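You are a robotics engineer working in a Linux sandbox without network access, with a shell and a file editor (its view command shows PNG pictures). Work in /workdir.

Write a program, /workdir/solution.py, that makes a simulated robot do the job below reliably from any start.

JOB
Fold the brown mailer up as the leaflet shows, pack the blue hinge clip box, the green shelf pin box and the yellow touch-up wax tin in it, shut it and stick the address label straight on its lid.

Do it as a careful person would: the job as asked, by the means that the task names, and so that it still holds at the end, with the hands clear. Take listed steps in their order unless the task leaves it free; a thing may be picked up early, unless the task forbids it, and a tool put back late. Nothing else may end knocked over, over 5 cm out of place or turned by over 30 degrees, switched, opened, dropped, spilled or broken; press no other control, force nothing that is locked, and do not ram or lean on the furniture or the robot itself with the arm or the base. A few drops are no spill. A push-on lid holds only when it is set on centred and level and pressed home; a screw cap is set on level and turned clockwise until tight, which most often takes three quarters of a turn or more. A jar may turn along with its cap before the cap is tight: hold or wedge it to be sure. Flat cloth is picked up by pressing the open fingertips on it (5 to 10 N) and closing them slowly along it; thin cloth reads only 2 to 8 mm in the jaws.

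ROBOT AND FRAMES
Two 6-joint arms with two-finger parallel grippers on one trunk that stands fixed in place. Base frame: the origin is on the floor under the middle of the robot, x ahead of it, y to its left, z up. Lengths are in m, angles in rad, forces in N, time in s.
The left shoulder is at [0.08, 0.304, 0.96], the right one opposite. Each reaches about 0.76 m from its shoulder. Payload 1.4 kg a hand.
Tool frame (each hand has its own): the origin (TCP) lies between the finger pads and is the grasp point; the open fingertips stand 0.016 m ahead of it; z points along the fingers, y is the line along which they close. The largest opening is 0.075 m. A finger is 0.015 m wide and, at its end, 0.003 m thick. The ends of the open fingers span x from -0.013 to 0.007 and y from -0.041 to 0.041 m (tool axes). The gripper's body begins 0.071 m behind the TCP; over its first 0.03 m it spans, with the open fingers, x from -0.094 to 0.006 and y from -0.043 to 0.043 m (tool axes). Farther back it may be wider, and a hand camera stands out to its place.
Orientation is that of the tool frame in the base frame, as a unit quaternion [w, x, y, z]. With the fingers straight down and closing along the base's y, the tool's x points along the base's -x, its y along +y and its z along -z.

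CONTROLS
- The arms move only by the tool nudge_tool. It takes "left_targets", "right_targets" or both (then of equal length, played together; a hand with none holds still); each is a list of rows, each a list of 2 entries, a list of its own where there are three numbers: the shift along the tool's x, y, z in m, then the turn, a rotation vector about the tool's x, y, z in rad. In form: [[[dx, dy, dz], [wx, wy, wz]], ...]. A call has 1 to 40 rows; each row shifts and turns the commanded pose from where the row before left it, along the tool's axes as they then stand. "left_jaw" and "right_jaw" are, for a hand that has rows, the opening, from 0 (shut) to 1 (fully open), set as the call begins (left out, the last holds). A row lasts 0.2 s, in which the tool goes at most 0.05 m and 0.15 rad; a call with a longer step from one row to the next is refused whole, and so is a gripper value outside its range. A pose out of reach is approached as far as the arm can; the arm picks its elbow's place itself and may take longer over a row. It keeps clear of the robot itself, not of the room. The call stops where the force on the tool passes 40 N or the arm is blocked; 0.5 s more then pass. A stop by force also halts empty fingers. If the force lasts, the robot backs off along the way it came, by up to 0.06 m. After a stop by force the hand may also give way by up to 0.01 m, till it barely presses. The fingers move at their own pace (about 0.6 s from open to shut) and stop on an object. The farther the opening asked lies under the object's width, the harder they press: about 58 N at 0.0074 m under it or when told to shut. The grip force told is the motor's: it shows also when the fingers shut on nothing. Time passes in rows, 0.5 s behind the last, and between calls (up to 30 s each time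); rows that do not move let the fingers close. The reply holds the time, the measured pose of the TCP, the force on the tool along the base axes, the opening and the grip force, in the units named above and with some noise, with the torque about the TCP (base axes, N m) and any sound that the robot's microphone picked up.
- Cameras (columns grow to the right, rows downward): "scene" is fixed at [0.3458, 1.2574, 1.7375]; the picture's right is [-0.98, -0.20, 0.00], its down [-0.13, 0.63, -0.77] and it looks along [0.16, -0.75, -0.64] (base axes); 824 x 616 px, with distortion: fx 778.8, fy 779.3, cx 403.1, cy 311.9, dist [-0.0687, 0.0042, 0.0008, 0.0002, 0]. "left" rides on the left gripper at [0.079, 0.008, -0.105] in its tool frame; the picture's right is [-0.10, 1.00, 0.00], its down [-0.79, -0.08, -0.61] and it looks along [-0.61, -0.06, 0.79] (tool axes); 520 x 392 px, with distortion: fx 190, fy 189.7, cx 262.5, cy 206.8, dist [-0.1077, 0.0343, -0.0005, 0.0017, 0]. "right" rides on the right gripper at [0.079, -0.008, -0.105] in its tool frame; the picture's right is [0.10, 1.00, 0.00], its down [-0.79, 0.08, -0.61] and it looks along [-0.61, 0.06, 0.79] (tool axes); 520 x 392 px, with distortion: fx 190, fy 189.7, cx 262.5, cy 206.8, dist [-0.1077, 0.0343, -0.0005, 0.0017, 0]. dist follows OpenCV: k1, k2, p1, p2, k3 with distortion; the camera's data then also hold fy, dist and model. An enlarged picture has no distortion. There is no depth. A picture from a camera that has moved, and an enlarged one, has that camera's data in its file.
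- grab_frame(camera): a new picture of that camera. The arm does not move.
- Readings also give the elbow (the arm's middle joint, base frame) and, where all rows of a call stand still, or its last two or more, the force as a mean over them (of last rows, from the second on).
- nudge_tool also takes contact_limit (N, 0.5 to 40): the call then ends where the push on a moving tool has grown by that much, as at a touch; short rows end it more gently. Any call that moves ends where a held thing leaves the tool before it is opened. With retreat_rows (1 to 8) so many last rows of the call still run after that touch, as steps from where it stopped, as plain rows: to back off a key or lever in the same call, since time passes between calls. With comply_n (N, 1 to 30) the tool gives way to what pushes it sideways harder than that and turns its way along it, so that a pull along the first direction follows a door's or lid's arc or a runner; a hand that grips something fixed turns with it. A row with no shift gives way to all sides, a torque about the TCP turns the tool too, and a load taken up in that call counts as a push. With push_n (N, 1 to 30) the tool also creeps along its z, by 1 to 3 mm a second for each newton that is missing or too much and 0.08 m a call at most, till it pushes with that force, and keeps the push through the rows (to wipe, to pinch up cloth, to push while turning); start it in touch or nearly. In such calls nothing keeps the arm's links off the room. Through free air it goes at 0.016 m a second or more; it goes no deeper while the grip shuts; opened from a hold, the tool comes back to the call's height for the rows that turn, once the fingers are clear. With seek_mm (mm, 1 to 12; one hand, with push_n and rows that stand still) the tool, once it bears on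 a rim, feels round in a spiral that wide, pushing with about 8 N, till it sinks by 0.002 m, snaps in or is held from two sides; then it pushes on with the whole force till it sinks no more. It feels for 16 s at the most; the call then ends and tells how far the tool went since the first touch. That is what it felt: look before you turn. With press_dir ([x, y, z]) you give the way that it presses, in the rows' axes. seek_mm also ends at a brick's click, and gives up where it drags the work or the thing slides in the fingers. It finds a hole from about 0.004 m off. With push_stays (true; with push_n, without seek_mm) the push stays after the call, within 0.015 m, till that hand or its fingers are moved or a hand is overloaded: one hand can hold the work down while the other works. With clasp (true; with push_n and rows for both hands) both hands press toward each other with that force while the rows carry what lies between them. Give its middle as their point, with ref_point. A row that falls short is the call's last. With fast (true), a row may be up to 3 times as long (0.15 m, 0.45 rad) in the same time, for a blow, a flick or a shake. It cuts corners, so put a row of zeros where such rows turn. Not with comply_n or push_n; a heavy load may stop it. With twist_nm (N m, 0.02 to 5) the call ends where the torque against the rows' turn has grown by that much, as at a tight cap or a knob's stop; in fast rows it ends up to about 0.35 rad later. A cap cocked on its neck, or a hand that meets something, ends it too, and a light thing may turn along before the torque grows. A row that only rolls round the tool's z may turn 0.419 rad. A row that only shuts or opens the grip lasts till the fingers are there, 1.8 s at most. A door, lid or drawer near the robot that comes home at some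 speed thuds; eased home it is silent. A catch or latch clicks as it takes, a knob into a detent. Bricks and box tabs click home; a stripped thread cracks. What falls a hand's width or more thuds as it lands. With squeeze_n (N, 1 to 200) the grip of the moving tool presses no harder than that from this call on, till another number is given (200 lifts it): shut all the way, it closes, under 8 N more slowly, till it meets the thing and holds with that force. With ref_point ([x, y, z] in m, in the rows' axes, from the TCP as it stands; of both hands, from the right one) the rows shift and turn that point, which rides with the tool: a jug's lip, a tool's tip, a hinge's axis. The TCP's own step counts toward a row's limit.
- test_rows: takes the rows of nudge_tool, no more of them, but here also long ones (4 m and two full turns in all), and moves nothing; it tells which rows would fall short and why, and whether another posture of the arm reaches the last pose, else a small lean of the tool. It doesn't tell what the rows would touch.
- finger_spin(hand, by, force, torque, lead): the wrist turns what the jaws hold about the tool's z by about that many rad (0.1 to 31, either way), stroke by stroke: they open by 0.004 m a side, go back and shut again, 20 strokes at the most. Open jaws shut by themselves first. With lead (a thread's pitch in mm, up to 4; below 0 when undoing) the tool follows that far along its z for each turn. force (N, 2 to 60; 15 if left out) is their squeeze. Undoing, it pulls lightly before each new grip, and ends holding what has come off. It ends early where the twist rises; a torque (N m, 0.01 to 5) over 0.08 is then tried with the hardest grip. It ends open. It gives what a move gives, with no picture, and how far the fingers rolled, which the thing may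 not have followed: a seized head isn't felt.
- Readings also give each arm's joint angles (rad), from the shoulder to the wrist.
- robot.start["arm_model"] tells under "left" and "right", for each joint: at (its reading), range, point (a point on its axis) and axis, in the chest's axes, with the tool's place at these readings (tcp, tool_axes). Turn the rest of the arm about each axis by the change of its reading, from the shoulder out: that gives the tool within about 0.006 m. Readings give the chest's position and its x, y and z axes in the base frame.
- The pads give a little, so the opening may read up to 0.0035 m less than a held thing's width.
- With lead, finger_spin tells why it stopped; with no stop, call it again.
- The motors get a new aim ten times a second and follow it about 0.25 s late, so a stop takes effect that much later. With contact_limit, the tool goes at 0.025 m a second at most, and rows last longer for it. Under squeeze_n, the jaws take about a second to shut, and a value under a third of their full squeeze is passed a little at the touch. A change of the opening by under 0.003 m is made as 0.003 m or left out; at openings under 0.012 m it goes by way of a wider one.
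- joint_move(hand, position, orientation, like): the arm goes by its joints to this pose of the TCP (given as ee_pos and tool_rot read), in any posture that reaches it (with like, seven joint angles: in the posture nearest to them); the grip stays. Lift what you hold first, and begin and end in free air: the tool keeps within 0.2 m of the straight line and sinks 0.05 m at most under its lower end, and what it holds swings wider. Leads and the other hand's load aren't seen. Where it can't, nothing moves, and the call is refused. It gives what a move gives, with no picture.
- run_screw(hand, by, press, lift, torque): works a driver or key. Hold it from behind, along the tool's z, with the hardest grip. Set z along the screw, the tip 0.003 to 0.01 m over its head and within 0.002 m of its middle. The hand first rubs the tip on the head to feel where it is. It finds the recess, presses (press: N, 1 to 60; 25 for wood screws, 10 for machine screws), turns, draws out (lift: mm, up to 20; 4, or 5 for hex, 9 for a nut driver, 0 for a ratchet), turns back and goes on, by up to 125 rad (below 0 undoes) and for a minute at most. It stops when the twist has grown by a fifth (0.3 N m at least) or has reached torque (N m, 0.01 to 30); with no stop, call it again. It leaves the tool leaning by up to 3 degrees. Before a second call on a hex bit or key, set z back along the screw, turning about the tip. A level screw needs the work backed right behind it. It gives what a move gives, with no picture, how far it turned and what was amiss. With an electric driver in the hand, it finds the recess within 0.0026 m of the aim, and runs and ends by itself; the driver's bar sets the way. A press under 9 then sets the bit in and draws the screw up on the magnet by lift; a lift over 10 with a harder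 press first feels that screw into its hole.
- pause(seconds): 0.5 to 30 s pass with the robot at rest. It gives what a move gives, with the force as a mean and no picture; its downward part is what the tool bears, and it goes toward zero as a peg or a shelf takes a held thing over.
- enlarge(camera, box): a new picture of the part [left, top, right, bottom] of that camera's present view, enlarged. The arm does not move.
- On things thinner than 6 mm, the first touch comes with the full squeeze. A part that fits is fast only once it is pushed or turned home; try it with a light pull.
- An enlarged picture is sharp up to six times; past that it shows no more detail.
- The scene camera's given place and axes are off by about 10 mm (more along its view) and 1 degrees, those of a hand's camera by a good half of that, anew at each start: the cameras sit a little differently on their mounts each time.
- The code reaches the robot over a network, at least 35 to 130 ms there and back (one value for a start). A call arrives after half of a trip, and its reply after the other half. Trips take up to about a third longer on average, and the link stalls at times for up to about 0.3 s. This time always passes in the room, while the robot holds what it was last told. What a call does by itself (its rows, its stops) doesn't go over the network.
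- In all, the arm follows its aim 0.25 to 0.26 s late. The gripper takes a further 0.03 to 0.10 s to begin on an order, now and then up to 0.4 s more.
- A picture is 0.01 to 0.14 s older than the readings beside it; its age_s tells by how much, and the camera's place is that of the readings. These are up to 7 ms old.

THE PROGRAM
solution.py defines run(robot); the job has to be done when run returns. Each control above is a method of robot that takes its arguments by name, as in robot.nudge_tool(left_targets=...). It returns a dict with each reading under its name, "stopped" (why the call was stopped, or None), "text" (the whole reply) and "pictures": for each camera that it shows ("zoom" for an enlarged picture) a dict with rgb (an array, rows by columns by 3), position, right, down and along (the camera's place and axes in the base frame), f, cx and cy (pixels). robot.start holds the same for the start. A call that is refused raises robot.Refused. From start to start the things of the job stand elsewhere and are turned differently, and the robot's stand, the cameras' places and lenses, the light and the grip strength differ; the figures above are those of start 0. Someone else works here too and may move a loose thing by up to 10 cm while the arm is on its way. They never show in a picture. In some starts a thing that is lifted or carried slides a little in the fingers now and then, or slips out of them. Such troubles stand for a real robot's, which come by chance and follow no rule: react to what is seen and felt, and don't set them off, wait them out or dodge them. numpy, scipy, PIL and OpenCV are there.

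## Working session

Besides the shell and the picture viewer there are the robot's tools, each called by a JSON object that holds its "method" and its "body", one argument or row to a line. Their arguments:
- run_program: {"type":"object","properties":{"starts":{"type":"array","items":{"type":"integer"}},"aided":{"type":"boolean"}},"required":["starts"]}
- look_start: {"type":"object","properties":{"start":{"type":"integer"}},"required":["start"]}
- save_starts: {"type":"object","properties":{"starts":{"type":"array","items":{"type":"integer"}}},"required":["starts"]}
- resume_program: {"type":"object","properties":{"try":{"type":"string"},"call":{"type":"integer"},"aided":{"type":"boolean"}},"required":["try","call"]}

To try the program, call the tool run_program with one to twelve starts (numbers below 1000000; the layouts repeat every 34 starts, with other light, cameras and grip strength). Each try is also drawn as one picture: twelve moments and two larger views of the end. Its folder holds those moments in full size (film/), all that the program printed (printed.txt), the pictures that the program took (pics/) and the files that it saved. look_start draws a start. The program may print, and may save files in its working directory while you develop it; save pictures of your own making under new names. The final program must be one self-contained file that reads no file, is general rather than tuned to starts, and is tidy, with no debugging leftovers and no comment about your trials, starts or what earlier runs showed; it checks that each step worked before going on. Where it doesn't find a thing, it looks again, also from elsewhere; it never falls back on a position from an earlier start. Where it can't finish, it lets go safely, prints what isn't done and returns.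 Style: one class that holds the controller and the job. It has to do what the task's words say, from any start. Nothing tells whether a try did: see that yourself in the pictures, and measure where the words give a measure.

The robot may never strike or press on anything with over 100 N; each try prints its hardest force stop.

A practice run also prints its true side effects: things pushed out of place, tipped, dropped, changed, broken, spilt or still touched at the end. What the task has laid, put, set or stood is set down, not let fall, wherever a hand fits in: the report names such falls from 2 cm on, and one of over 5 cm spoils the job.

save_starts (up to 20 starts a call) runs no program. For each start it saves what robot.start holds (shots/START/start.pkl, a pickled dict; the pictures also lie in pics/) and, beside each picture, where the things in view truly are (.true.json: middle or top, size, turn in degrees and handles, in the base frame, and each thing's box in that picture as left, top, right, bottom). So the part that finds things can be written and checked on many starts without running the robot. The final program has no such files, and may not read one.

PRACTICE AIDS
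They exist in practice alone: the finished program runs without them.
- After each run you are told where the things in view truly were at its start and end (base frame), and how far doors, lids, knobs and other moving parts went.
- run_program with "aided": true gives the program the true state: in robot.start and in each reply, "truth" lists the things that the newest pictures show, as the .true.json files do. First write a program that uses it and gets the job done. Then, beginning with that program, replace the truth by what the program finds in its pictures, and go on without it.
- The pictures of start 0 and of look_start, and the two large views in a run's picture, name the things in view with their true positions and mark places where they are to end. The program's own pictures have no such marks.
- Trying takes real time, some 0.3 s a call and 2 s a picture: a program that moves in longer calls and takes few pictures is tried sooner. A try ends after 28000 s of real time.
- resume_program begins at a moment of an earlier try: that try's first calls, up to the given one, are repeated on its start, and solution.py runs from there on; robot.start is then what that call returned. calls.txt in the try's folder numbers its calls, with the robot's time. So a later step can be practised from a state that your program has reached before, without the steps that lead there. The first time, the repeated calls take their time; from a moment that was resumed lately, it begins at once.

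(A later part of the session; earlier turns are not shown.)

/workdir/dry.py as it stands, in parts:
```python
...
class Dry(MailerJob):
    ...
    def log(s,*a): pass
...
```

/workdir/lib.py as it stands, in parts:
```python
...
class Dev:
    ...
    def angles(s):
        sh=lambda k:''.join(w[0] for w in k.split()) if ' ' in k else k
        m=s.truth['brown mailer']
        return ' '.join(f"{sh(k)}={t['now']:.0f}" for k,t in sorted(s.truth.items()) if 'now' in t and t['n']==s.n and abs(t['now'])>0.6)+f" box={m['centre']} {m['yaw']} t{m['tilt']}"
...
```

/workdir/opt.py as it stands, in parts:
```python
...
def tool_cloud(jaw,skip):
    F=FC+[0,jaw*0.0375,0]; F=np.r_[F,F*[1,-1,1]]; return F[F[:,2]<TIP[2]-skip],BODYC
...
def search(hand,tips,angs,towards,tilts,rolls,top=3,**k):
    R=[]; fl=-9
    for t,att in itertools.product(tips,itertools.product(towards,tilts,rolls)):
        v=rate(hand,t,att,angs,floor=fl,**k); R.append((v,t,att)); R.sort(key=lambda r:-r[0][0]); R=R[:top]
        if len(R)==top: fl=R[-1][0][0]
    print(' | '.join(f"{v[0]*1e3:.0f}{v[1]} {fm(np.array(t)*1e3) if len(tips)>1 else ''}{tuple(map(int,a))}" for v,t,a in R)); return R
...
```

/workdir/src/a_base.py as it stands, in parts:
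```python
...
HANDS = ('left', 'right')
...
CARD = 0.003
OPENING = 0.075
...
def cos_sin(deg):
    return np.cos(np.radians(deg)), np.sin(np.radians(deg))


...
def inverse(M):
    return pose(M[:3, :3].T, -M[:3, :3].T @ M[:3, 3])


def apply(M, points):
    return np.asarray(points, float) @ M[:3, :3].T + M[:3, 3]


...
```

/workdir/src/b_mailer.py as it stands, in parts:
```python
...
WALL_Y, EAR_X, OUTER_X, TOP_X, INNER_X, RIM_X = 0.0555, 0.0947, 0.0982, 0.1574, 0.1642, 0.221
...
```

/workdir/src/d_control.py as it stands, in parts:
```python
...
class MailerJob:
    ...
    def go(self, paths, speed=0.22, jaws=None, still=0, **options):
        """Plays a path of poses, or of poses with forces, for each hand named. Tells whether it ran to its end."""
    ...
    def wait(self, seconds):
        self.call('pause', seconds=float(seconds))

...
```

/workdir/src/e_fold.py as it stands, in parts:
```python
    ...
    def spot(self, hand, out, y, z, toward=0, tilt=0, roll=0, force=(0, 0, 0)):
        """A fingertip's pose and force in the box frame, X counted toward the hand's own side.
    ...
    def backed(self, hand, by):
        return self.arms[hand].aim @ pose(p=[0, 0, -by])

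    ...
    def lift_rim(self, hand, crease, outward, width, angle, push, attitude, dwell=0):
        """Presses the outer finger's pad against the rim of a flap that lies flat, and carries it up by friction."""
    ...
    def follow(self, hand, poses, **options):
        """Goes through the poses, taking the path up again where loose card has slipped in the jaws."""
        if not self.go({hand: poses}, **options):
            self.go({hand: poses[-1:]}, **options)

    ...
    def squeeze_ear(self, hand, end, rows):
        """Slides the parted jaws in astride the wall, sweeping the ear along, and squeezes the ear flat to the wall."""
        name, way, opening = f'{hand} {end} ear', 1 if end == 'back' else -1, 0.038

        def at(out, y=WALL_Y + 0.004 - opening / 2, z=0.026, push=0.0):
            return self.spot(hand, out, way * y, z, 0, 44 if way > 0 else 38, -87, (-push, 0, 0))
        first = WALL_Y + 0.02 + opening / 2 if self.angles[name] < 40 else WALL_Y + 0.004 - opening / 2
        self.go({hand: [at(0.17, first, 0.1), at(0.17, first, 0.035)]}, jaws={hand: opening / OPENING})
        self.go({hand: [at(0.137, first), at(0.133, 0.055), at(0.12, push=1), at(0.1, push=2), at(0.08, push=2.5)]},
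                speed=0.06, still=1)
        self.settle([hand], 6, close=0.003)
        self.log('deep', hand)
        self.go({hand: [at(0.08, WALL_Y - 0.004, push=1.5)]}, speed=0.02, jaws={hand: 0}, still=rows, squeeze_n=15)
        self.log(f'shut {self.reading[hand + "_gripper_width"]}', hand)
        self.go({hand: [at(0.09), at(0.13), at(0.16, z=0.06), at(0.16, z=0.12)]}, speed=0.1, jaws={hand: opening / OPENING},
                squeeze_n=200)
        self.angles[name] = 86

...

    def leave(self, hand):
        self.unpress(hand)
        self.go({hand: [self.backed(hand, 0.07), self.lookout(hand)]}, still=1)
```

{"method": "resume_program", "body": {
  "try": "048_start32",
  "call": 138,
  "aided": true
}}

```text
start 32: the program ran to its end; ended at 374 s after 55 calls; force stops 1, the hardest at 55 N; side effects: none; picture: runs/051_start32/film.png
truly, at the start (base frame, m): brown mailer middle [0.418, -0.009, 0.741], turned -96.0 degrees; blue hinge clip box middle [0.505, 0.387, 0.749], turned 174.0 degrees; brown mailer inside top [0.422, -0.01, 0.743], turned -96.0 degrees; green shelf pin box middle [0.487, 0.286, 0.748], turned 15.0 degrees; yellow touch-up wax tin middle [0.572, 0.26, 0.748], turned -102.0 degrees; address label middle [0.525, -0.321, 0.815], turned -111.0 degrees; brown mailer left front ear middle [0.347, 0.118, 0.741], turned to -0.0 degrees (shut 90.0, open 0.0); brown mailer left inner wall middle [0.438, 0.183, 0.741], turned to 0.0 degrees (shut 90.0, open 0.0); brown mailer left wall top middle [0.434, 0.151, 0.741], turned to 0.0 degrees (shut 90.0, open 0.0); brown mailer right inner wall middle [0.399, -0.202, 0.741], turned to 0.0 degrees (shut 90.0, open 0.0); brown mailer left outer wall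 middle [0.431, 0.118, 0.741], turned to -0.0 degrees (shut 90.0, open 0.0); label feeder middle [0.565, -0.336, 0.777], turned -111.0 degrees; brown mailer right wall top middle [0.403, -0.17, 0.741], turned to 0.0 degrees (shut 90.0, open 0.0); brown mailer right front ear middle [0.323, -0.12, 0.741], turned to -0.0 degrees (shut 90.0, open 0.0); brown mailer front wall middle [0.334, -0.001, 0.741], turned to 0.0 degrees (shut 90.0, open 0.0); brown mailer left back ear middle [0.513, 0.101, 0.741], turned to 0.0 degrees (shut 90.0, open 0.0)
truly, at the end (base frame, m): brown mailer middle [0.394, -0.001, 0.741], turned -100.0 degrees; blue hinge clip box middle [0.505, 0.387, 0.749], turned 174.0 degrees; brown mailer inside top [0.398, -0.001, 0.743], turned -100.0 degrees; green shelf pin box middle [0.451, 0.274, 0.748], turned -7.0 degrees; yellow touch-up wax tin middle [0.572, 0.26, 0.748], turned -102.0 degrees; address label middle [0.525, -0.32, 0.815], turned -111.0 degrees; brown mailer right lid wing middle [0.445, -0.12, 0.854], turned to 0.3 degrees (shut 90.0, open 0.0); brown mailer left lid wing middle [0.486, 0.093, 0.854], turned to -6.9 degrees (shut 90.0, open 0.0); brown mailer left front ear middle [0.378, 0.1, 0.772], turned to 86.8 degrees (shut 90.0, open 0.0); brown mailer right front ear middle [0.344, -0.089, 0.772], turned to 88.8 degrees (shut 90.0, open 0.0); brown mailer left back ear middle [0.446, 0.088, 0.773], turned to 87.0 degrees (shut 90.0, open 0.0); brown mailer right back ear middle [0.412, -0.098, 0.773], turned to 94.9 degrees (shut 90.0, open 0.0); brown mailer left outer wall middle [0.417, 0.125, 0.742], turned to 0.0 degrees (shut 90.0, open 0.0); brown mailer left wall top middle [0.423, 0.158, 0.742], turned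 to 0.3 degrees (shut 90.0, open 0.0); brown mailer right outer wall middle [0.372, -0.127, 0.742], turned to 0.0 degrees (shut 90.0, open 0.0); brown mailer tuck flap middle [0.477, -0.015, 0.932], turned to -1.4 degrees (shut 90.0, open 0.0)
truly, parts that move: brown mailer left front ear turns from 90 (shut) to 0 (open) degrees: -0 at the start, -2.3 to 172 on the way, 86.8 at the end; brown mailer left inner wall turns from 90 (shut) to 0 (open) degrees: 0 at the start, -0.1 to 0 on the way, -0 at the end; brown mailer left wall top turns from 90 (shut) to 0 (open) degrees: 0 at the start, 0 to 0.4 on the way, 0.3 at the end; brown mailer right inner wall turns from 90 (shut) to 0 (open) degrees: 0 at the start, 0 to 0 on the way, 0 at the end; brown mailer left outer wall turns from 90 (shut) to 0 (open) degrees: -0 at the start, -0 to -0 on the way, 0 at the end; brown mailer right wall top turns from 90 (shut) to 0 (open) degrees: 0 at the start, 0 to 0.4 on the way, 0.4 at the end; brown mailer right front ear turns from 90 (shut) to 0 (open) degrees: -0 at the start, -7.9 to 172 on the way, 88.8 at the end; brown mailer front wall turns from 90 (shut) to 0 (open) degrees: 0 at the start, 0 to 90.2 on the way, 84.7 at the end
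146 deep l tip[-78 43 29] err[2 3 3] F[2 -2 -2] bw=86 fw=85 lbe=118 lfe=-2 lw=-7 rbe=-5 rfe=-8 dbox[-3 0 0]
147 shut 0.0045 l tip[-78 55 25] err[2 3 -1] F[1 -1 0] bw=91 fw=85 lbe=172 lw=-7 rbe=-5 rfe=-8 dbox[-3 -1 1]
150 track 0.61 n235 lbe:85 bw:82 | bw=83 fw=85 lw=-7 rbe=-5 rfe=-8 dbox[-5 0 1]
154 deep l tip[-78 -43 25] err[2 -2 -1] F[-1 0 1] bw=83 fw=85 lbe=87 lfe=123 rbe=-5 rfe=-8 dbox[-5 0 1]
155 shut 0.0059 l tip[-78 -56 26] err[2 -4 0] F[1 1 -0] bw=83 fw=90 lbe=87 lfe=172 rbe=-5 rfe=-8 dbox[-5 1 0]
158 track 0.61 n229 lfe:86 fw:81 | bw=83 fw=85 lw=-7 rbe=-5 rfe=-8 dbox[-4 1 1]
== lears call 161 t=298
   !! 165 stopped in row 11 (right hand): the force on the tool passed its limit at 55 N (the readings are from after the stop); the commanded pose is now the measured one
166 deep r tip[145 98 76] err[0 1 1] F[-0 0 -0] bw=83 fw=85 lbe=87 lfe=87 rbe=-5 dbox[-4 1 1]
167 shut 0.0 r tip[82 70 39] err[2 19 13] F[-3 -2 -2] bw=86 fw=85 lbe=87 lfe=87 rbe=12 dbox[-4 1 1]
170 track 0.62 n250 rbe:-2 bw:81 | bw=83 fw=85 lbe=87 lfe=87 lw=-7 dbox[-2 2 -0]
175 deep r tip[77 42 27] err[-3 2 1] F[2 -1 1] bw=83 fw=85 lbe=87 lfe=87 rbe=123 dbox[-2 2 -0]
176 shut 0.0052 r tip[77 53 28] err[-3 1 2] F[-0 -0 -0] bw=89 fw=85 lbe=87 lfe=87 rbe=172 dbox[-2 1 -0]
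179 track 0.65 n236 rbe:94 bw:80 | bw=83 fw=85 lbe=87 lfe=87 lw=-7 dbox[-2 1 -0]
   IK 181 right [0.001 0.020] [0.28 0.51 2.52 -0.23 0.99 2.06]
   IK 182 right [0.002 0.058] [0.32 0.52 2.51 -0.25 1.00 2.06]
   IK 183 right [0.002 0.058] [0.32 0.52 2.51 -0.25 1.00 2.06]
   IK 184 right [0.002 0.058] [0.32 0.52 2.51 -0.25 1.00 2.06]
184 deep r tip[77 -41 27] err[-3 -1 1] F[4 1 2] bw=83 fw=87 lbe=87 lfe=87 rbe=95 rfe=128 dbox[-2 1 -0]
   IK 185 right [0.003 0.065] [0.32 0.52 2.52 -0.26 1.00 2.06]
185 shut 0.0071 r tip[78 -56 29] err[-2 -5 3] F[-0 0 0] bw=83 fw=87 lbe=87 lfe=87 rbe=95 rfe=172 dbox[-2 2 1]
   IK 186 right [0.001 0.020] [0.28 0.51 2.52 -0.23 0.99 2.06]
188 track 0.65 n252 rfe:90 fw:87 | bw=83 fw=85 lbe=87 lfe=87 lw=-7 dbox[-2 1 0]
193 track 0.66 n633 lfe:87 lbe:84 rfe:90 rbe:95 | lbe=87 lfe=87 lw=-7 rbe=95 rfe=89 dbox[-2 0 0]
== ears call 193 t=374
```

```bash
cd /workdir
python3 - <<'E'
s=open('src/e_fold.py').read()
s=s.replace("""z, 0, 44 if way > 0 else 38, -87, (-push, 0, 0))""","""z, 0, *((44, -87) if way > 0 else (38, -82)), (-push, 0, 0))""")
s=s.replace("[at(0.17, first, 0.1), at(0.17, first, 0.035)]","[at(0.155, first, 0.12), at(0.155, first, 0.035)]").replace("at(0.16, z=0.06), at(0.16, z=0.12)]}, speed=0.1, jaws","at(0.15, z=0.06), at(0.15, z=0.12)]}, speed=0.1, jaws")
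a=s.index("    def leave(self, hand)")
s=s[:a]+'''    def astride(self, hand, out, z, tilt, slant, force=(0, 0, 0), y=-0.008, half=0.0):
        """A pose whose jaws close across the side wall. The point given lies half outside of their middle."""
        (c, s), (cs, ss) = cos_sin(tilt), cos_sin(slant)
        toward, total = np.degrees(np.arctan2(ss, s * cs)), np.degrees(np.arccos(c * cs))
        return self.spot(hand, out - half * c, y, z + half * s, toward, total, 0, force)

    def lift_side(self, hand):
        self.go({hand: [self.spot(hand, 0.235, 0, 0.1, 0, 13, 0)]}, jaws={hand: 0.5})
        self.lift_rim(hand, ((TOP_X + INNER_X) / 2, 0), (1, 0), 0.06, 48, 5, (0, 13, 0), 3)
        self.go({hand: [self.spot(hand, 0.235, 0, 0.1, 0, 13, 0)]})

    def raise_side(self, hand):
        """Takes the inner wall between the jaws and draws the side up by it, so that the outer wall's crease sets."""
        def at(outer, inner, off=0.0, up=0.0):
            (c, s), (ci, si) = cos_sin(outer), cos_sin(inner)
            return self.astride(hand, OUTER_X + 0.0626 * c + 0.035 * ci + off, CARD / 2 + 0.0626 * s + 0.035 * si + up,
                                90 - inner, 15, y=-0.02)
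        self.go({hand: [at(0, 42, 0.055, 0.07)]}, jaws={hand: 0.3})
        self.go({hand: [at(0, 42, 0.052), at(0, 42, 0.02), at(6, 44)]}, speed=0.07)
        self.log('around', hand)
        self.go({}, jaws={hand: 0}, still=6, squeeze_n=20)
        self.follow(hand, [at(*u) for u in np.linspace((6, 44), (88, 92), 7)[1:]], speed=0.1)
        self.wait(8)
        self.log('dwelt', hand)
        self.follow(hand, [at(*u) for u in np.linspace((88, 92), (56, 66), 4)[1:]], speed=0.1)
        self.go({}, jaws={hand: 0.35}, still=2, squeeze_n=200)
        self.go({hand: [self.backed(hand, 0.05)]})
        self.angles.update({f'{hand} outer wall': 52, f'{hand} wall top': 5, f'{hand} inner wall': 5})

    def roll_side(self, hand, squeeze=30):
        """One finger backs the outer wall while the other rolls the inner wall over; then the jaws press it home."""
        opening = 0.048

        def at(out, z, tilt, slant, force=(0, 0, 0), half=opening / 2):
            return self.astride(hand, out, z, tilt, slant, force, half=half)
        face = OUTER_X + CARD / 2
        self.go({hand: [at(0.235, 0.15, 45, 10), at(0.235, 0.045, 45, 10)]}, jaws={hand: opening / OPENING})
        self.go({hand: [at(0.17, 0.042, 45, 12, (-1, 0, 0)), at(0.135, 0.042, 45, 20, (-2, 0, 0))]}, speed=0.07)
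        self.log('over', hand)
        self.go({hand: [at(face, 0.04, 45, 25, (-3, 0, -1))]}, speed=0.05, still=1)
        self.log('against', hand)
        self.go({hand: [at(face, z, tilt, 28, (-2.5, 0, -2)) for z, tilt in ((0.036, 30), (0.031, 15), (0.027, 0))]},
                speed=0.04, still=1)
        self.log('rolled', hand)
        self.go({hand: [at(face, 0.016, 0, 28, (0, 0, -2), 0.005)]}, speed=0.022, jaws={hand: 0}, still=6, squeeze_n=squeeze)
        self.log(f'shut {self.reading[hand + "_gripper_width"]}', hand)
        self.go({hand: [at(face, 0.016, 0, 28, half=0.005)]}, jaws={hand: 0.35}, still=2, squeeze_n=200)
        self.log('open', hand)
        self.go({hand: [self.backed(hand, 0.075)]}, speed=0.12)
        self.angles.update({f'{hand} {part}': 90 for part in ('outer wall', 'wall top', 'inner wall')})

'''+s[a:]
open('src/e_fold.py','w').write(s)
E
cat > t5.py <<'E'
exec(open('/workdir/opt.py').read())
D=Dry(0.4,0,-90); P=np.vstack(tool_cloud(0.64,0)); 
T=cKDTree(np.vstack([apply(inverse(D.box)@D.astride('left',0.1,z,t,28,half=0.024)[0],P) for z,t in((0.04,45),(0.03,15),(0.02,0))]+[apply(inverse(D.box)@D.astride('left',0.1,0.1,-2,15,y=-0.02)[0],P)]))
a={'front wall':85,'back wall':83,**{f'{h} {e} ear':90 for h in HANDS for e in('front','back')},'right outer wall':90,'right wall top':90,'right inner wall':90}
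search('right',[(o,y,0.005) for o in(0.015,0.03,0.045) for y in (-0.01,0.01)],[a],(0,20,40,60),(15,22,29,36),(0,25,50,75,95),top=6,others=[T],both=True,F=(0,0,-16),skip=0.015)
E
python3 t5.py
```

```text
8fw [15 -10 5](60, 29, 0) | 6rwt [45 -10 5](60, 22, 0) | 6riw [15 10 5](60, 36, 0) | 6riw [30 -10 5](60, 22, 0) | 5other [30 10 5](20, 36, 75) | 4other [15 -10 5](60, 22, 0)
```

```bash
cd /workdir && ls && wc -l src/*.py && cat mk && cat src/e_fold.py
```

```text
__pycache__
clr.py
dry.py
dv.py
dv2.py
dv3.py
e1.py
e2.py
e3.py
geo.py
keep2.pkl
last
lay.py
lay2.py
lib.py
mk
mont.py
old
opt.py
pics
runs
shots
solution.py
src
start0
t1.py
t2.py
t3.py
t4.py
t5.py
t6.py
t7.py
t8.py
v
vis.py
  141 src/a_base.py
  116 src/b_mailer.py
  215 src/c_vision.py
  283 src/d_control.py
  288 src/e_fold.py
   63 src/z_dev.py
 1106 total
#!/usr/bin/env python3
# ./mk exp.py [RUNNUMBER CHECKPOINT]
import sys,glob,pickle,base64,zlib,py_compile
src=''.join(open(f).read() for f in sorted(glob.glob('/workdir/src/[a-x]_*.py')))+open('/workdir/src/z_dev.py').read()
ck=None
if len(sys.argv)>2:
    d=glob.glob(f'/workdir/runs/{int(sys.argv[2]):03d}_*')[0]; f=glob.glob(f'{d}/**/ck_{sys.argv[3]}.pkl',recursive=True)[0]; b=open(f,'rb').read()
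    ck=base64.b64encode(zlib.compress(b)).decode(); print('resume',d.split('/')[-1],'call',pickle.loads(b)['n'])
open('/workdir/solution.py','w').write(src+f'CK={ck!r}\n'+open(sys.argv[1]).read()); py_compile.compile('/workdir/solution.py',doraise=True)
    # ------------------------------------------------------------ sliding the mailer

    def upright(self, hand, p, force=(0, 0, 0)):
        return self.within_reach(hand, tip_at(p, axes(-UP, [-1, 0, 0]))), np.array(force, float)

    def drag(self, points, goal, press=9):
        """Presses a fingertip of each hand on the given point of the card and moves both till the box is at the goal."""
        def at(hand, box, z, force=(0, 0, 0)):
            return self.upright(hand, apply(box, [*points[hand], z]), force)
        self.go({h: [at(h, self.box, 0.1), at(h, self.box, 0.015)] for h in HANDS}, jaws={h: 0 for h in HANDS})
        turn, shift = wrap(heading_of(goal) - heading_of(self.box)), goal[:3, 3] - self.box[:3, 3]
        stages = [pose(turn_z(turn * u) @ self.box[:3, :3], self.box[:3, 3] + shift * u) for u in np.linspace(0, 1, 6)]
        paths = {}
        for h in HANDS:
            pulls = [0.52 * press * unit(apply(b, [*points[h], 0]) - apply(a, [*points[h], 0]) + 1e-9)
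                     for a, b in zip(stages, stages[1:])]
            paths[h] = [at(h, self.box, CARD, -UP * press), at(h, self.box, CARD, pulls[0] - UP * press)]
            paths[h] += [at(h, box, CARD, pull - UP * press) for box, pull in zip(stages[1:], pulls)]
        self.go(paths, speed=0.07, still=1)
        self.settle(HANDS, 7, 2, 0.006, (1, 1, 0))
        self.box = goal
        for h in HANDS: self.log('dragged', h)
        self.go({h: [at(h, goal, CARD), at(h, goal, 0.02), at(h, goal, 0.13)] for h in HANDS}, still=1)

    # ------------------------------------------------------------ folding

    def spot(self, hand, out, y, z, toward=0, tilt=0, roll=0, force=(0, 0, 0)):
        """A fingertip's pose and force in the box frame, X counted toward the hand's own side.

        The fingers lean by tilt, inward at toward 0 and to the back at 90. Roll swings the camera outward.
        """
        flip = np.array([SIDE[hand], 1, 1])
        camera = turn_z(roll) @ [0, -1, 0] if np.isscalar(roll) else np.array(roll)
        R = axes(lean(180 - toward, tilt) * flip, camera * flip)
        return self.within_reach(hand, self.box @ tip_at(flip * [out, y, z], R)), self.box[:3, :3] @ (flip * force)

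    def tip(self, hand):
        return apply(inverse(self.box) @ self.true_pose(hand), TIP) * [SIDE[hand], 1, 1]

    def lookout(self, hand):
        return self.spot(hand, 0.13, -0.03, 0.16, 20, 22, 30)

    def shifted(self, hand, place, out=0.0, y=0.0, z=0.0):
        M = place[0] if isinstance(place, tuple) else place
        return pose(p=self.box[:3, :3] @ [SIDE[hand] * out, y, z]) @ M

    def backed(self, hand, by):
        return self.arms[hand].aim @ pose(p=[0, 0, -by])

    def pressing(self, hand, out, y, toward, tilt, roll, force=(0, 0, -16)):
        """The way down to the card and the press that holds it on the bench."""
        z = CARD + 0.004 * cos_sin(tilt)[1]
        return [self.spot(hand, out, y, z + 0.012, toward, tilt, roll), self.spot(hand, out, y, z, toward, tilt, roll),
                self.spot(hand, out, y, z, toward, tilt, roll, force)]

    def unpress(self, hand):
        """Takes a pressing hand off the card; the jaws part a little, since the card may cling to their tips."""
        self.go({hand: [self.arms[hand].aim, self.backed(hand, 0.008)]}, speed=0.05)
        self.go({hand: [self.backed(hand, 0.003)]}, jaws={hand: 0.15}, still=1)

    def lift_rim(self, hand, crease, outward, width, angle, push, attitude, dwell=0):
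        """Presses the outer finger's pad against the rim of a flap that lies flat, and carries it up by friction."""
        crease, outward, half = np.array(crease), np.array(outward), self.arms[hand].jaw * OPENING / 2

        def at(r, z, inward=0.0, up=0.0):
            M, force = self.spot(hand, *(crease + r * outward), z, *attitude, force=(*(-inward * outward), up))
            return M @ pose(p=[0, half * np.sign(M[2, 1]), 0]), force

        def pad():
            M = inverse(self.box) @ self.true_pose(hand)
            p = apply(M, TIP - [0, half * np.sign(M[2, 1]), 0])
            return (p[:2] * [SIDE[hand], 1] - crease) @ outward, p[2]
        self.go({hand: [at(width + 0.009, 0.012)]}, speed=0.1)
        self.go({hand: [at(width + 0.007, 0, 0, -2.5)]}, speed=0.05)
        z = np.clip(pad()[1], -0.003, 0.001)
        self.go({hand: [at(width, z, 3, -2.5), at(width, z, push + 1, -2)]}, speed=0.03)
        self.log(f'rim {np.multiply(pad(), 1e3).round(1)}', hand)
        radius = np.clip(pad()[0], width - 0.006, width + 0.006)
        self.go({hand: [at(radius * c, z + radius * s, push * (1 - 0.6 * s), c - 0.5 * push * s)
                        for c, s in map(cos_sin, np.linspace(0, angle, 7)[1:])]}, speed=0.05, still=dwell)
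        self.log(f'lifted {np.multiply(pad(), 1e3).round(1)}', hand)
        c, s = cos_sin(angle)
        self.go({hand: [at(radius * c + 0.002, z + radius * s), at(width + 0.006, z + radius * s + 0.005)]}, speed=0.1)
        self.log('left', hand)

    def hold_down(self, hand, out, y, attitude):
        path = self.pressing(hand, out, y, *attitude)
        if self.arms[hand].force.any():
            if gap(self.arms[hand].aim, path[-1][0])[0] < 0.012 and gap(self.arms[hand].aim, path[-1][0])[1] < 0.15:
                return
            self.leave(hand)
        self.go({hand: [self.shifted(hand, path[0], z=0.06)]}, jaws={hand: 0})
        self.go({hand: path}, speed=0.1)

    def fold_wall(self, wall):
        """Stands the front or the back wall up: by its left ear at first, then by pushing it far over."""
        ear = f'left {wall.split()[0]} ear'
        for _ in range(9):
            angle = self.angles[wall]
            if angle > 73:
                return
            if angle < 25 and self.angles[ear] < 11:
                self.lift_ear(wall)
            else:
                self.hold_down('right', *WALL_HOLDS[wall])
                if angle < 40 or self.angles[ear] > 6:
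                    self.raise_wall(wall, ear)
                else:
                    (self.push_back_wall if wall == 'back wall' else self.push_front_wall)()
            self.go({'left': [self.lookout('left')]}, still=1)
            self.anchor('left')
            self.track({wall: (0, 110), ear: (-10, 50)}, cameras=['left'])
        raise Unfinished(f'the {wall} does not stand')

    def lift_ear(self, wall):
        """Gives the wall's left ear a first bend, so that a finger can get under it."""
        hand, way = 'left', 1 if wall == 'back wall' else -1
        self.hold_down('right', -0.005, 0.02 * way, (-15, 25, 50) if way > 0 else (20, 25, 70))
        self.go({hand: [self.spot(hand, 0.16, 0.08 * way, 0.05, 0, 13, 0)]}, jaws={hand: 0.5})
        self.lift_rim(hand, (EAR_X, 0.08 * way), (1, 0), 0.0523, 48, 5, (0, 13, 0), 3)
        self.go({hand: [self.spot(hand, 0.17, 0.08 * way, 0.07, 0, 13, 0)]})

    def ear_grip(self, hand, wall, angle, ear, slant):
        """The pose in which the jaws pinch the wall's ear at these fold angles, slanting toward the wall's crease."""
        flip, way = np.array([SIDE[hand], 1, 1]), -1 if wall == 'front wall' else 1
        (c, s), (ce, se), (cs, ss) = cos_sin(angle), cos_sin(ear), cos_sin(slant)
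        radial = np.array([0, way * c, s])
        outward = np.array([ce, -way * s * se, c * se])
        R = axes(-(cs * outward + ss * radial) * flip, way * (ss * outward - cs * radial) * flip)
        p = np.array([EAR_X, way * WALL_Y, CARD / 2]) + 0.031 * radial + 0.035 * outward
        return self.box @ tip_at(p * flip, R, np.array([-0.002, 0, 0.006]))

    def follow(self, hand, poses, **options):
        """Goes through the poses, taking the path up again where loose card has slipped in the jaws."""
        if not self.go({hand: poses}, **options):
            self.go({hand: poses[-1:]}, **options)

    def raise_wall(self, wall, ear):
        """Takes the ear between the jaws, turns the wall up by it and bends the ear back into the wall's plane."""
        hand, angle, (*stages, rest) = 'left', self.angles[wall], WALL_STAGES[wall]
        if angle > 25:
            stages = [(angle, self.angles[ear] + 5, rest[2])] + [s for s in stages if s[0] > 80]
        grip = self.ear_grip(hand, wall, *stages[0])
        before = grip @ pose(p=[0, 0, -0.04]) if angle > 25 else self.shifted(hand, grip, 0.048)
        self.go({hand: [self.shifted(hand, before, 0.012, 0, 0.04)]}, jaws={hand: 0.3})
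        self.go({hand: [before]}, speed=0.1)
        self.go({hand: [grip]}, speed=0.06)
        self.go({}, jaws={hand: 0}, still=6, squeeze_n=20)
        for a, b in zip(stages, stages[1:]):
            self.follow(hand, [self.ear_grip(hand, wall, *u) for u in np.linspace(a, b, 5)[1:]])
        self.wait(9)
        self.log('dwelt', hand)
        self.follow(hand, [self.ear_grip(hand, wall, *u) for u in np.linspace(stages[-1], rest, 4)[1:]])
        self.go({}, jaws={hand: 0.35}, still=2, squeeze_n=200)
        self.go({hand: [self.backed(hand, 0.04), self.shifted(hand, self.backed(hand, 0.04), z=0.04),
                        self.spot(hand, 0.18, -0.03, 0.14, 10, 25, 10)]})
        self.angles.update({wall: 52, ear: 0})

    def overbend(self, hand, at, start, angle, stiffness, dwell=8):
        """Pushes a flap from its start far beyond where it is to rest, and keeps it there till the crease has set."""
        for a0, a1 in zip(*(lambda a: (a, a[1:]))(np.linspace(start, angle, 4))):
            self.go({hand: [at(a, push=stiffness * min(a - start, 70)) for a in np.linspace(a0, a1, 5)[1:]]}, speed=0.06)
            self.log(f'push {a1:.0f}', hand)
        self.settle([hand], 110 * stiffness)
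        self.log('settled', hand)
        self.wait(dwell)
        self.log('dwelt', hand)
        self.go({hand: [at(a, push=stiffness * p) for a, p in ((angle - 20, 35), (angle - 45, 7))]}, speed=0.08)

    def push_back_wall(self, angle=148):
        hand, start = 'left', self.angles['back wall']

        def at(a, off=0.0, out=None, push=0.0):
            (c, s), u = cos_sin(a), np.clip((a - 70) / 70, 0, 1)
            y, z = WALL_Y + 0.046 * c + (off + 0.007) * s, CARD / 2 + 0.046 * s - (off + 0.007) * c
            return self.spot(hand, out or 0.082 - 0.012 * u, y, z, -8, 63 - 23 * u, 0, (0, -push * s, push * c))
        first = at(start, 0.012, 0.17)
        self.go({hand: [self.shifted(hand, first, z=z) for z in (0.06, 0)]}, jaws={hand: 0})
        self.go({hand: [at(start, 0.012)]}, speed=0.07)
        self.overbend(hand, at, start, angle, 0.075)
        last = at(88, 0.015, 0.17)
        self.go({hand: [at(88, 0.015), last, self.shifted(hand, last, z=0.07)]})
        self.angles['back wall'] = 85

    def push_front_wall(self, angle=148):
        hand, start = 'left', self.angles['front wall']

        def at(a, off=0.0, push=0.0):
            c, s = cos_sin(a)
            y = WALL_Y + max(0.046 * c + 0.007 * s, 0.0585 * c + 0.003) if a < 90 else WALL_Y + 0.046 * c + 0.007 * s
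            return self.spot(hand, 0.05, -y - off, max(CARD / 2 + 0.046 * s - 0.007 * c, 0.004),
                             *scheduled(FRONT_PUSH, a), (0, push * max(s, c), push * c))
        first = at(start, 0.012)
        self.go({hand: [self.shifted(hand, first, z=0.05)]}, jaws={hand: 0})
        self.go({hand: [first]}, speed=0.1)
        self.log('behind', hand)
        self.overbend(hand, at, start, angle, 0.07)
        last = at(88, 0.015)
        self.go({hand: [last, self.shifted(hand, last, 0.03, 0, 0.06)]})
        self.angles['front wall'] = 85

    def squeeze_ear(self, hand, end, rows):
        """Slides the parted jaws in astride the wall, sweeping the ear along, and squeezes the ear flat to the wall."""
        name, way, opening = f'{hand} {end} ear', 1 if end == 'back' else -1, 0.038

        def at(out, y=WALL_Y + 0.004 - opening / 2, z=0.026, push=0.0):
            return self.spot(hand, out, way * y, z, 0, *((44, -87) if way > 0 else (38, -82)), (-push, 0, 0))
        first = WALL_Y + 0.02 + opening / 2 if self.angles[name] < 40 else WALL_Y + 0.004 - opening / 2
        self.go({hand: [at(0.155, first, 0.12), at(0.155, first, 0.035)]}, jaws={hand: opening / OPENING})
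        self.go({hand: [at(0.137, first), at(0.133, 0.055), at(0.12, push=1), at(0.1, push=2), at(0.08, push=2.5)]},
                speed=0.06, still=1)
        self.settle([hand], 6, close=0.003)
        self.log('deep', hand)
        self.go({hand: [at(0.08, WALL_Y - 0.004, push=1.5)]}, speed=0.02, jaws={hand: 0}, still=rows, squeeze_n=15)
        self.log(f'shut {self.reading[hand + "_gripper_width"]}', hand)
        self.go({hand: [at(0.09), at(0.13), at(0.15, z=0.06), at(0.15, z=0.12)]}, speed=0.1, jaws={hand: opening / OPENING},
                squeeze_n=200)
        self.angles[name] = 86

    def fold_ears(self, hand):
        for end in ('back', 'front'):
            name, rows = f'{hand} {end} ear', 6
            for _ in range(4):
                if self.angles[name] > 77:
                    break
                self.hold_down(OTHER[hand], 0.045, 0, (10, 23, 88))
                self.squeeze_ear(hand, end, rows)
                self.go({hand: [self.lookout(hand)]}, still=1)
                self.track({name: (-10, 120), f'{end} wall': (50, 100)}, cameras=[hand])
                rows += 10
            else:
                raise Unfinished(f'the {name} does not stay in')
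        self.leave(OTHER[hand])

    def astride(self, hand, out, z, tilt, slant, force=(0, 0, 0), y=-0.008, half=0.0):
        """A pose whose jaws close across the side wall. The point given lies half outside of their middle."""
        (c, s), (cs, ss) = cos_sin(tilt), cos_sin(slant)
        toward, total = np.degrees(np.arctan2(ss, s * cs)), np.degrees(np.arccos(c * cs))
        return self.spot(hand, out - half * c, y, z + half * s, toward, total, 0, force)

    def lift_side(self, hand):
        self.go({hand: [self.spot(hand, 0.235, 0, 0.1, 0, 13, 0)]}, jaws={hand: 0.5})
        self.lift_rim(hand, ((TOP_X + INNER_X) / 2, 0), (1, 0), 0.06, 48, 5, (0, 13, 0), 3)
        self.go({hand: [self.spot(hand, 0.235, 0, 0.1, 0, 13, 0)]})

    def raise_side(self, hand):
        """Takes the inner wall between the jaws and draws the side up by it, so that the outer wall's crease sets."""
        def at(outer, inner, off=0.0, up=0.0):
            (c, s), (ci, si) = cos_sin(outer), cos_sin(inner)
            return self.astride(hand, OUTER_X + 0.0626 * c + 0.035 * ci + off, CARD / 2 + 0.0626 * s + 0.035 * si + up,
                                90 - inner, 15, y=-0.02)
        self.go({hand: [at(0, 42, 0.055, 0.07)]}, jaws={hand: 0.3})
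        self.go({hand: [at(0, 42, 0.052), at(0, 42, 0.02), at(6, 44)]}, speed=0.07)
        self.log('around', hand)
        self.go({}, jaws={hand: 0}, still=6, squeeze_n=20)
        self.follow(hand, [at(*u) for u in np.linspace((6, 44), (88, 92), 7)[1:]], speed=0.1)
        self.wait(8)
        self.log('dwelt', hand)
        self.follow(hand, [at(*u) for u in np.linspace((88, 92), (56, 66), 4)[1:]], speed=0.1)
        self.go({}, jaws={hand: 0.35}, still=2, squeeze_n=200)
        self.go({hand: [self.backed(hand, 0.05)]})
        self.angles.update({f'{hand} outer wall': 52, f'{hand} wall top': 5, f'{hand} inner wall': 5})

    def roll_side(self, hand, squeeze=30):
        """One finger backs the outer wall while the other rolls the inner wall over; then the jaws press it home."""
        opening = 0.048

        def at(out, z, tilt, slant, force=(0, 0, 0), half=opening / 2):
            return self.astride(hand, out, z, tilt, slant, force, half=half)
        face = OUTER_X + CARD / 2
        self.go({hand: [at(0.235, 0.15, 45, 10), at(0.235, 0.045, 45, 10)]}, jaws={hand: opening / OPENING})
        self.go({hand: [at(0.17, 0.042, 45, 12, (-1, 0, 0)), at(0.135, 0.042, 45, 20, (-2, 0, 0))]}, speed=0.07)
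        self.log('over', hand)
        self.go({hand: [at(face, 0.04, 45, 25, (-3, 0, -1))]}, speed=0.05, still=1)
        self.log('against', hand)
        self.go({hand: [at(face, z, tilt, 28, (-2.5, 0, -2)) for z, tilt in ((0.036, 30), (0.031, 15), (0.027, 0))]},
                speed=0.04, still=1)
        self.log('rolled', hand)
        self.go({hand: [at(face, 0.016, 0, 28, (0, 0, -2), 0.005)]}, speed=0.022, jaws={hand: 0}, still=6, squeeze_n=squeeze)
        self.log(f'shut {self.reading[hand + "_gripper_width"]}', hand)
        self.go({hand: [at(face, 0.016, 0, 28, half=0.005)]}, jaws={hand: 0.35}, still=2, squeeze_n=200)
        self.log('open', hand)
        self.go({hand: [self.backed(hand, 0.075)]}, speed=0.12)
        self.angles.update({f'{hand} {part}': 90 for part in ('outer wall', 'wall top', 'inner wall')})

    def leave(self, hand):
        self.unpress(hand)
        self.go({hand: [self.backed(hand, 0.07), self.lookout(hand)]}, still=1)
```

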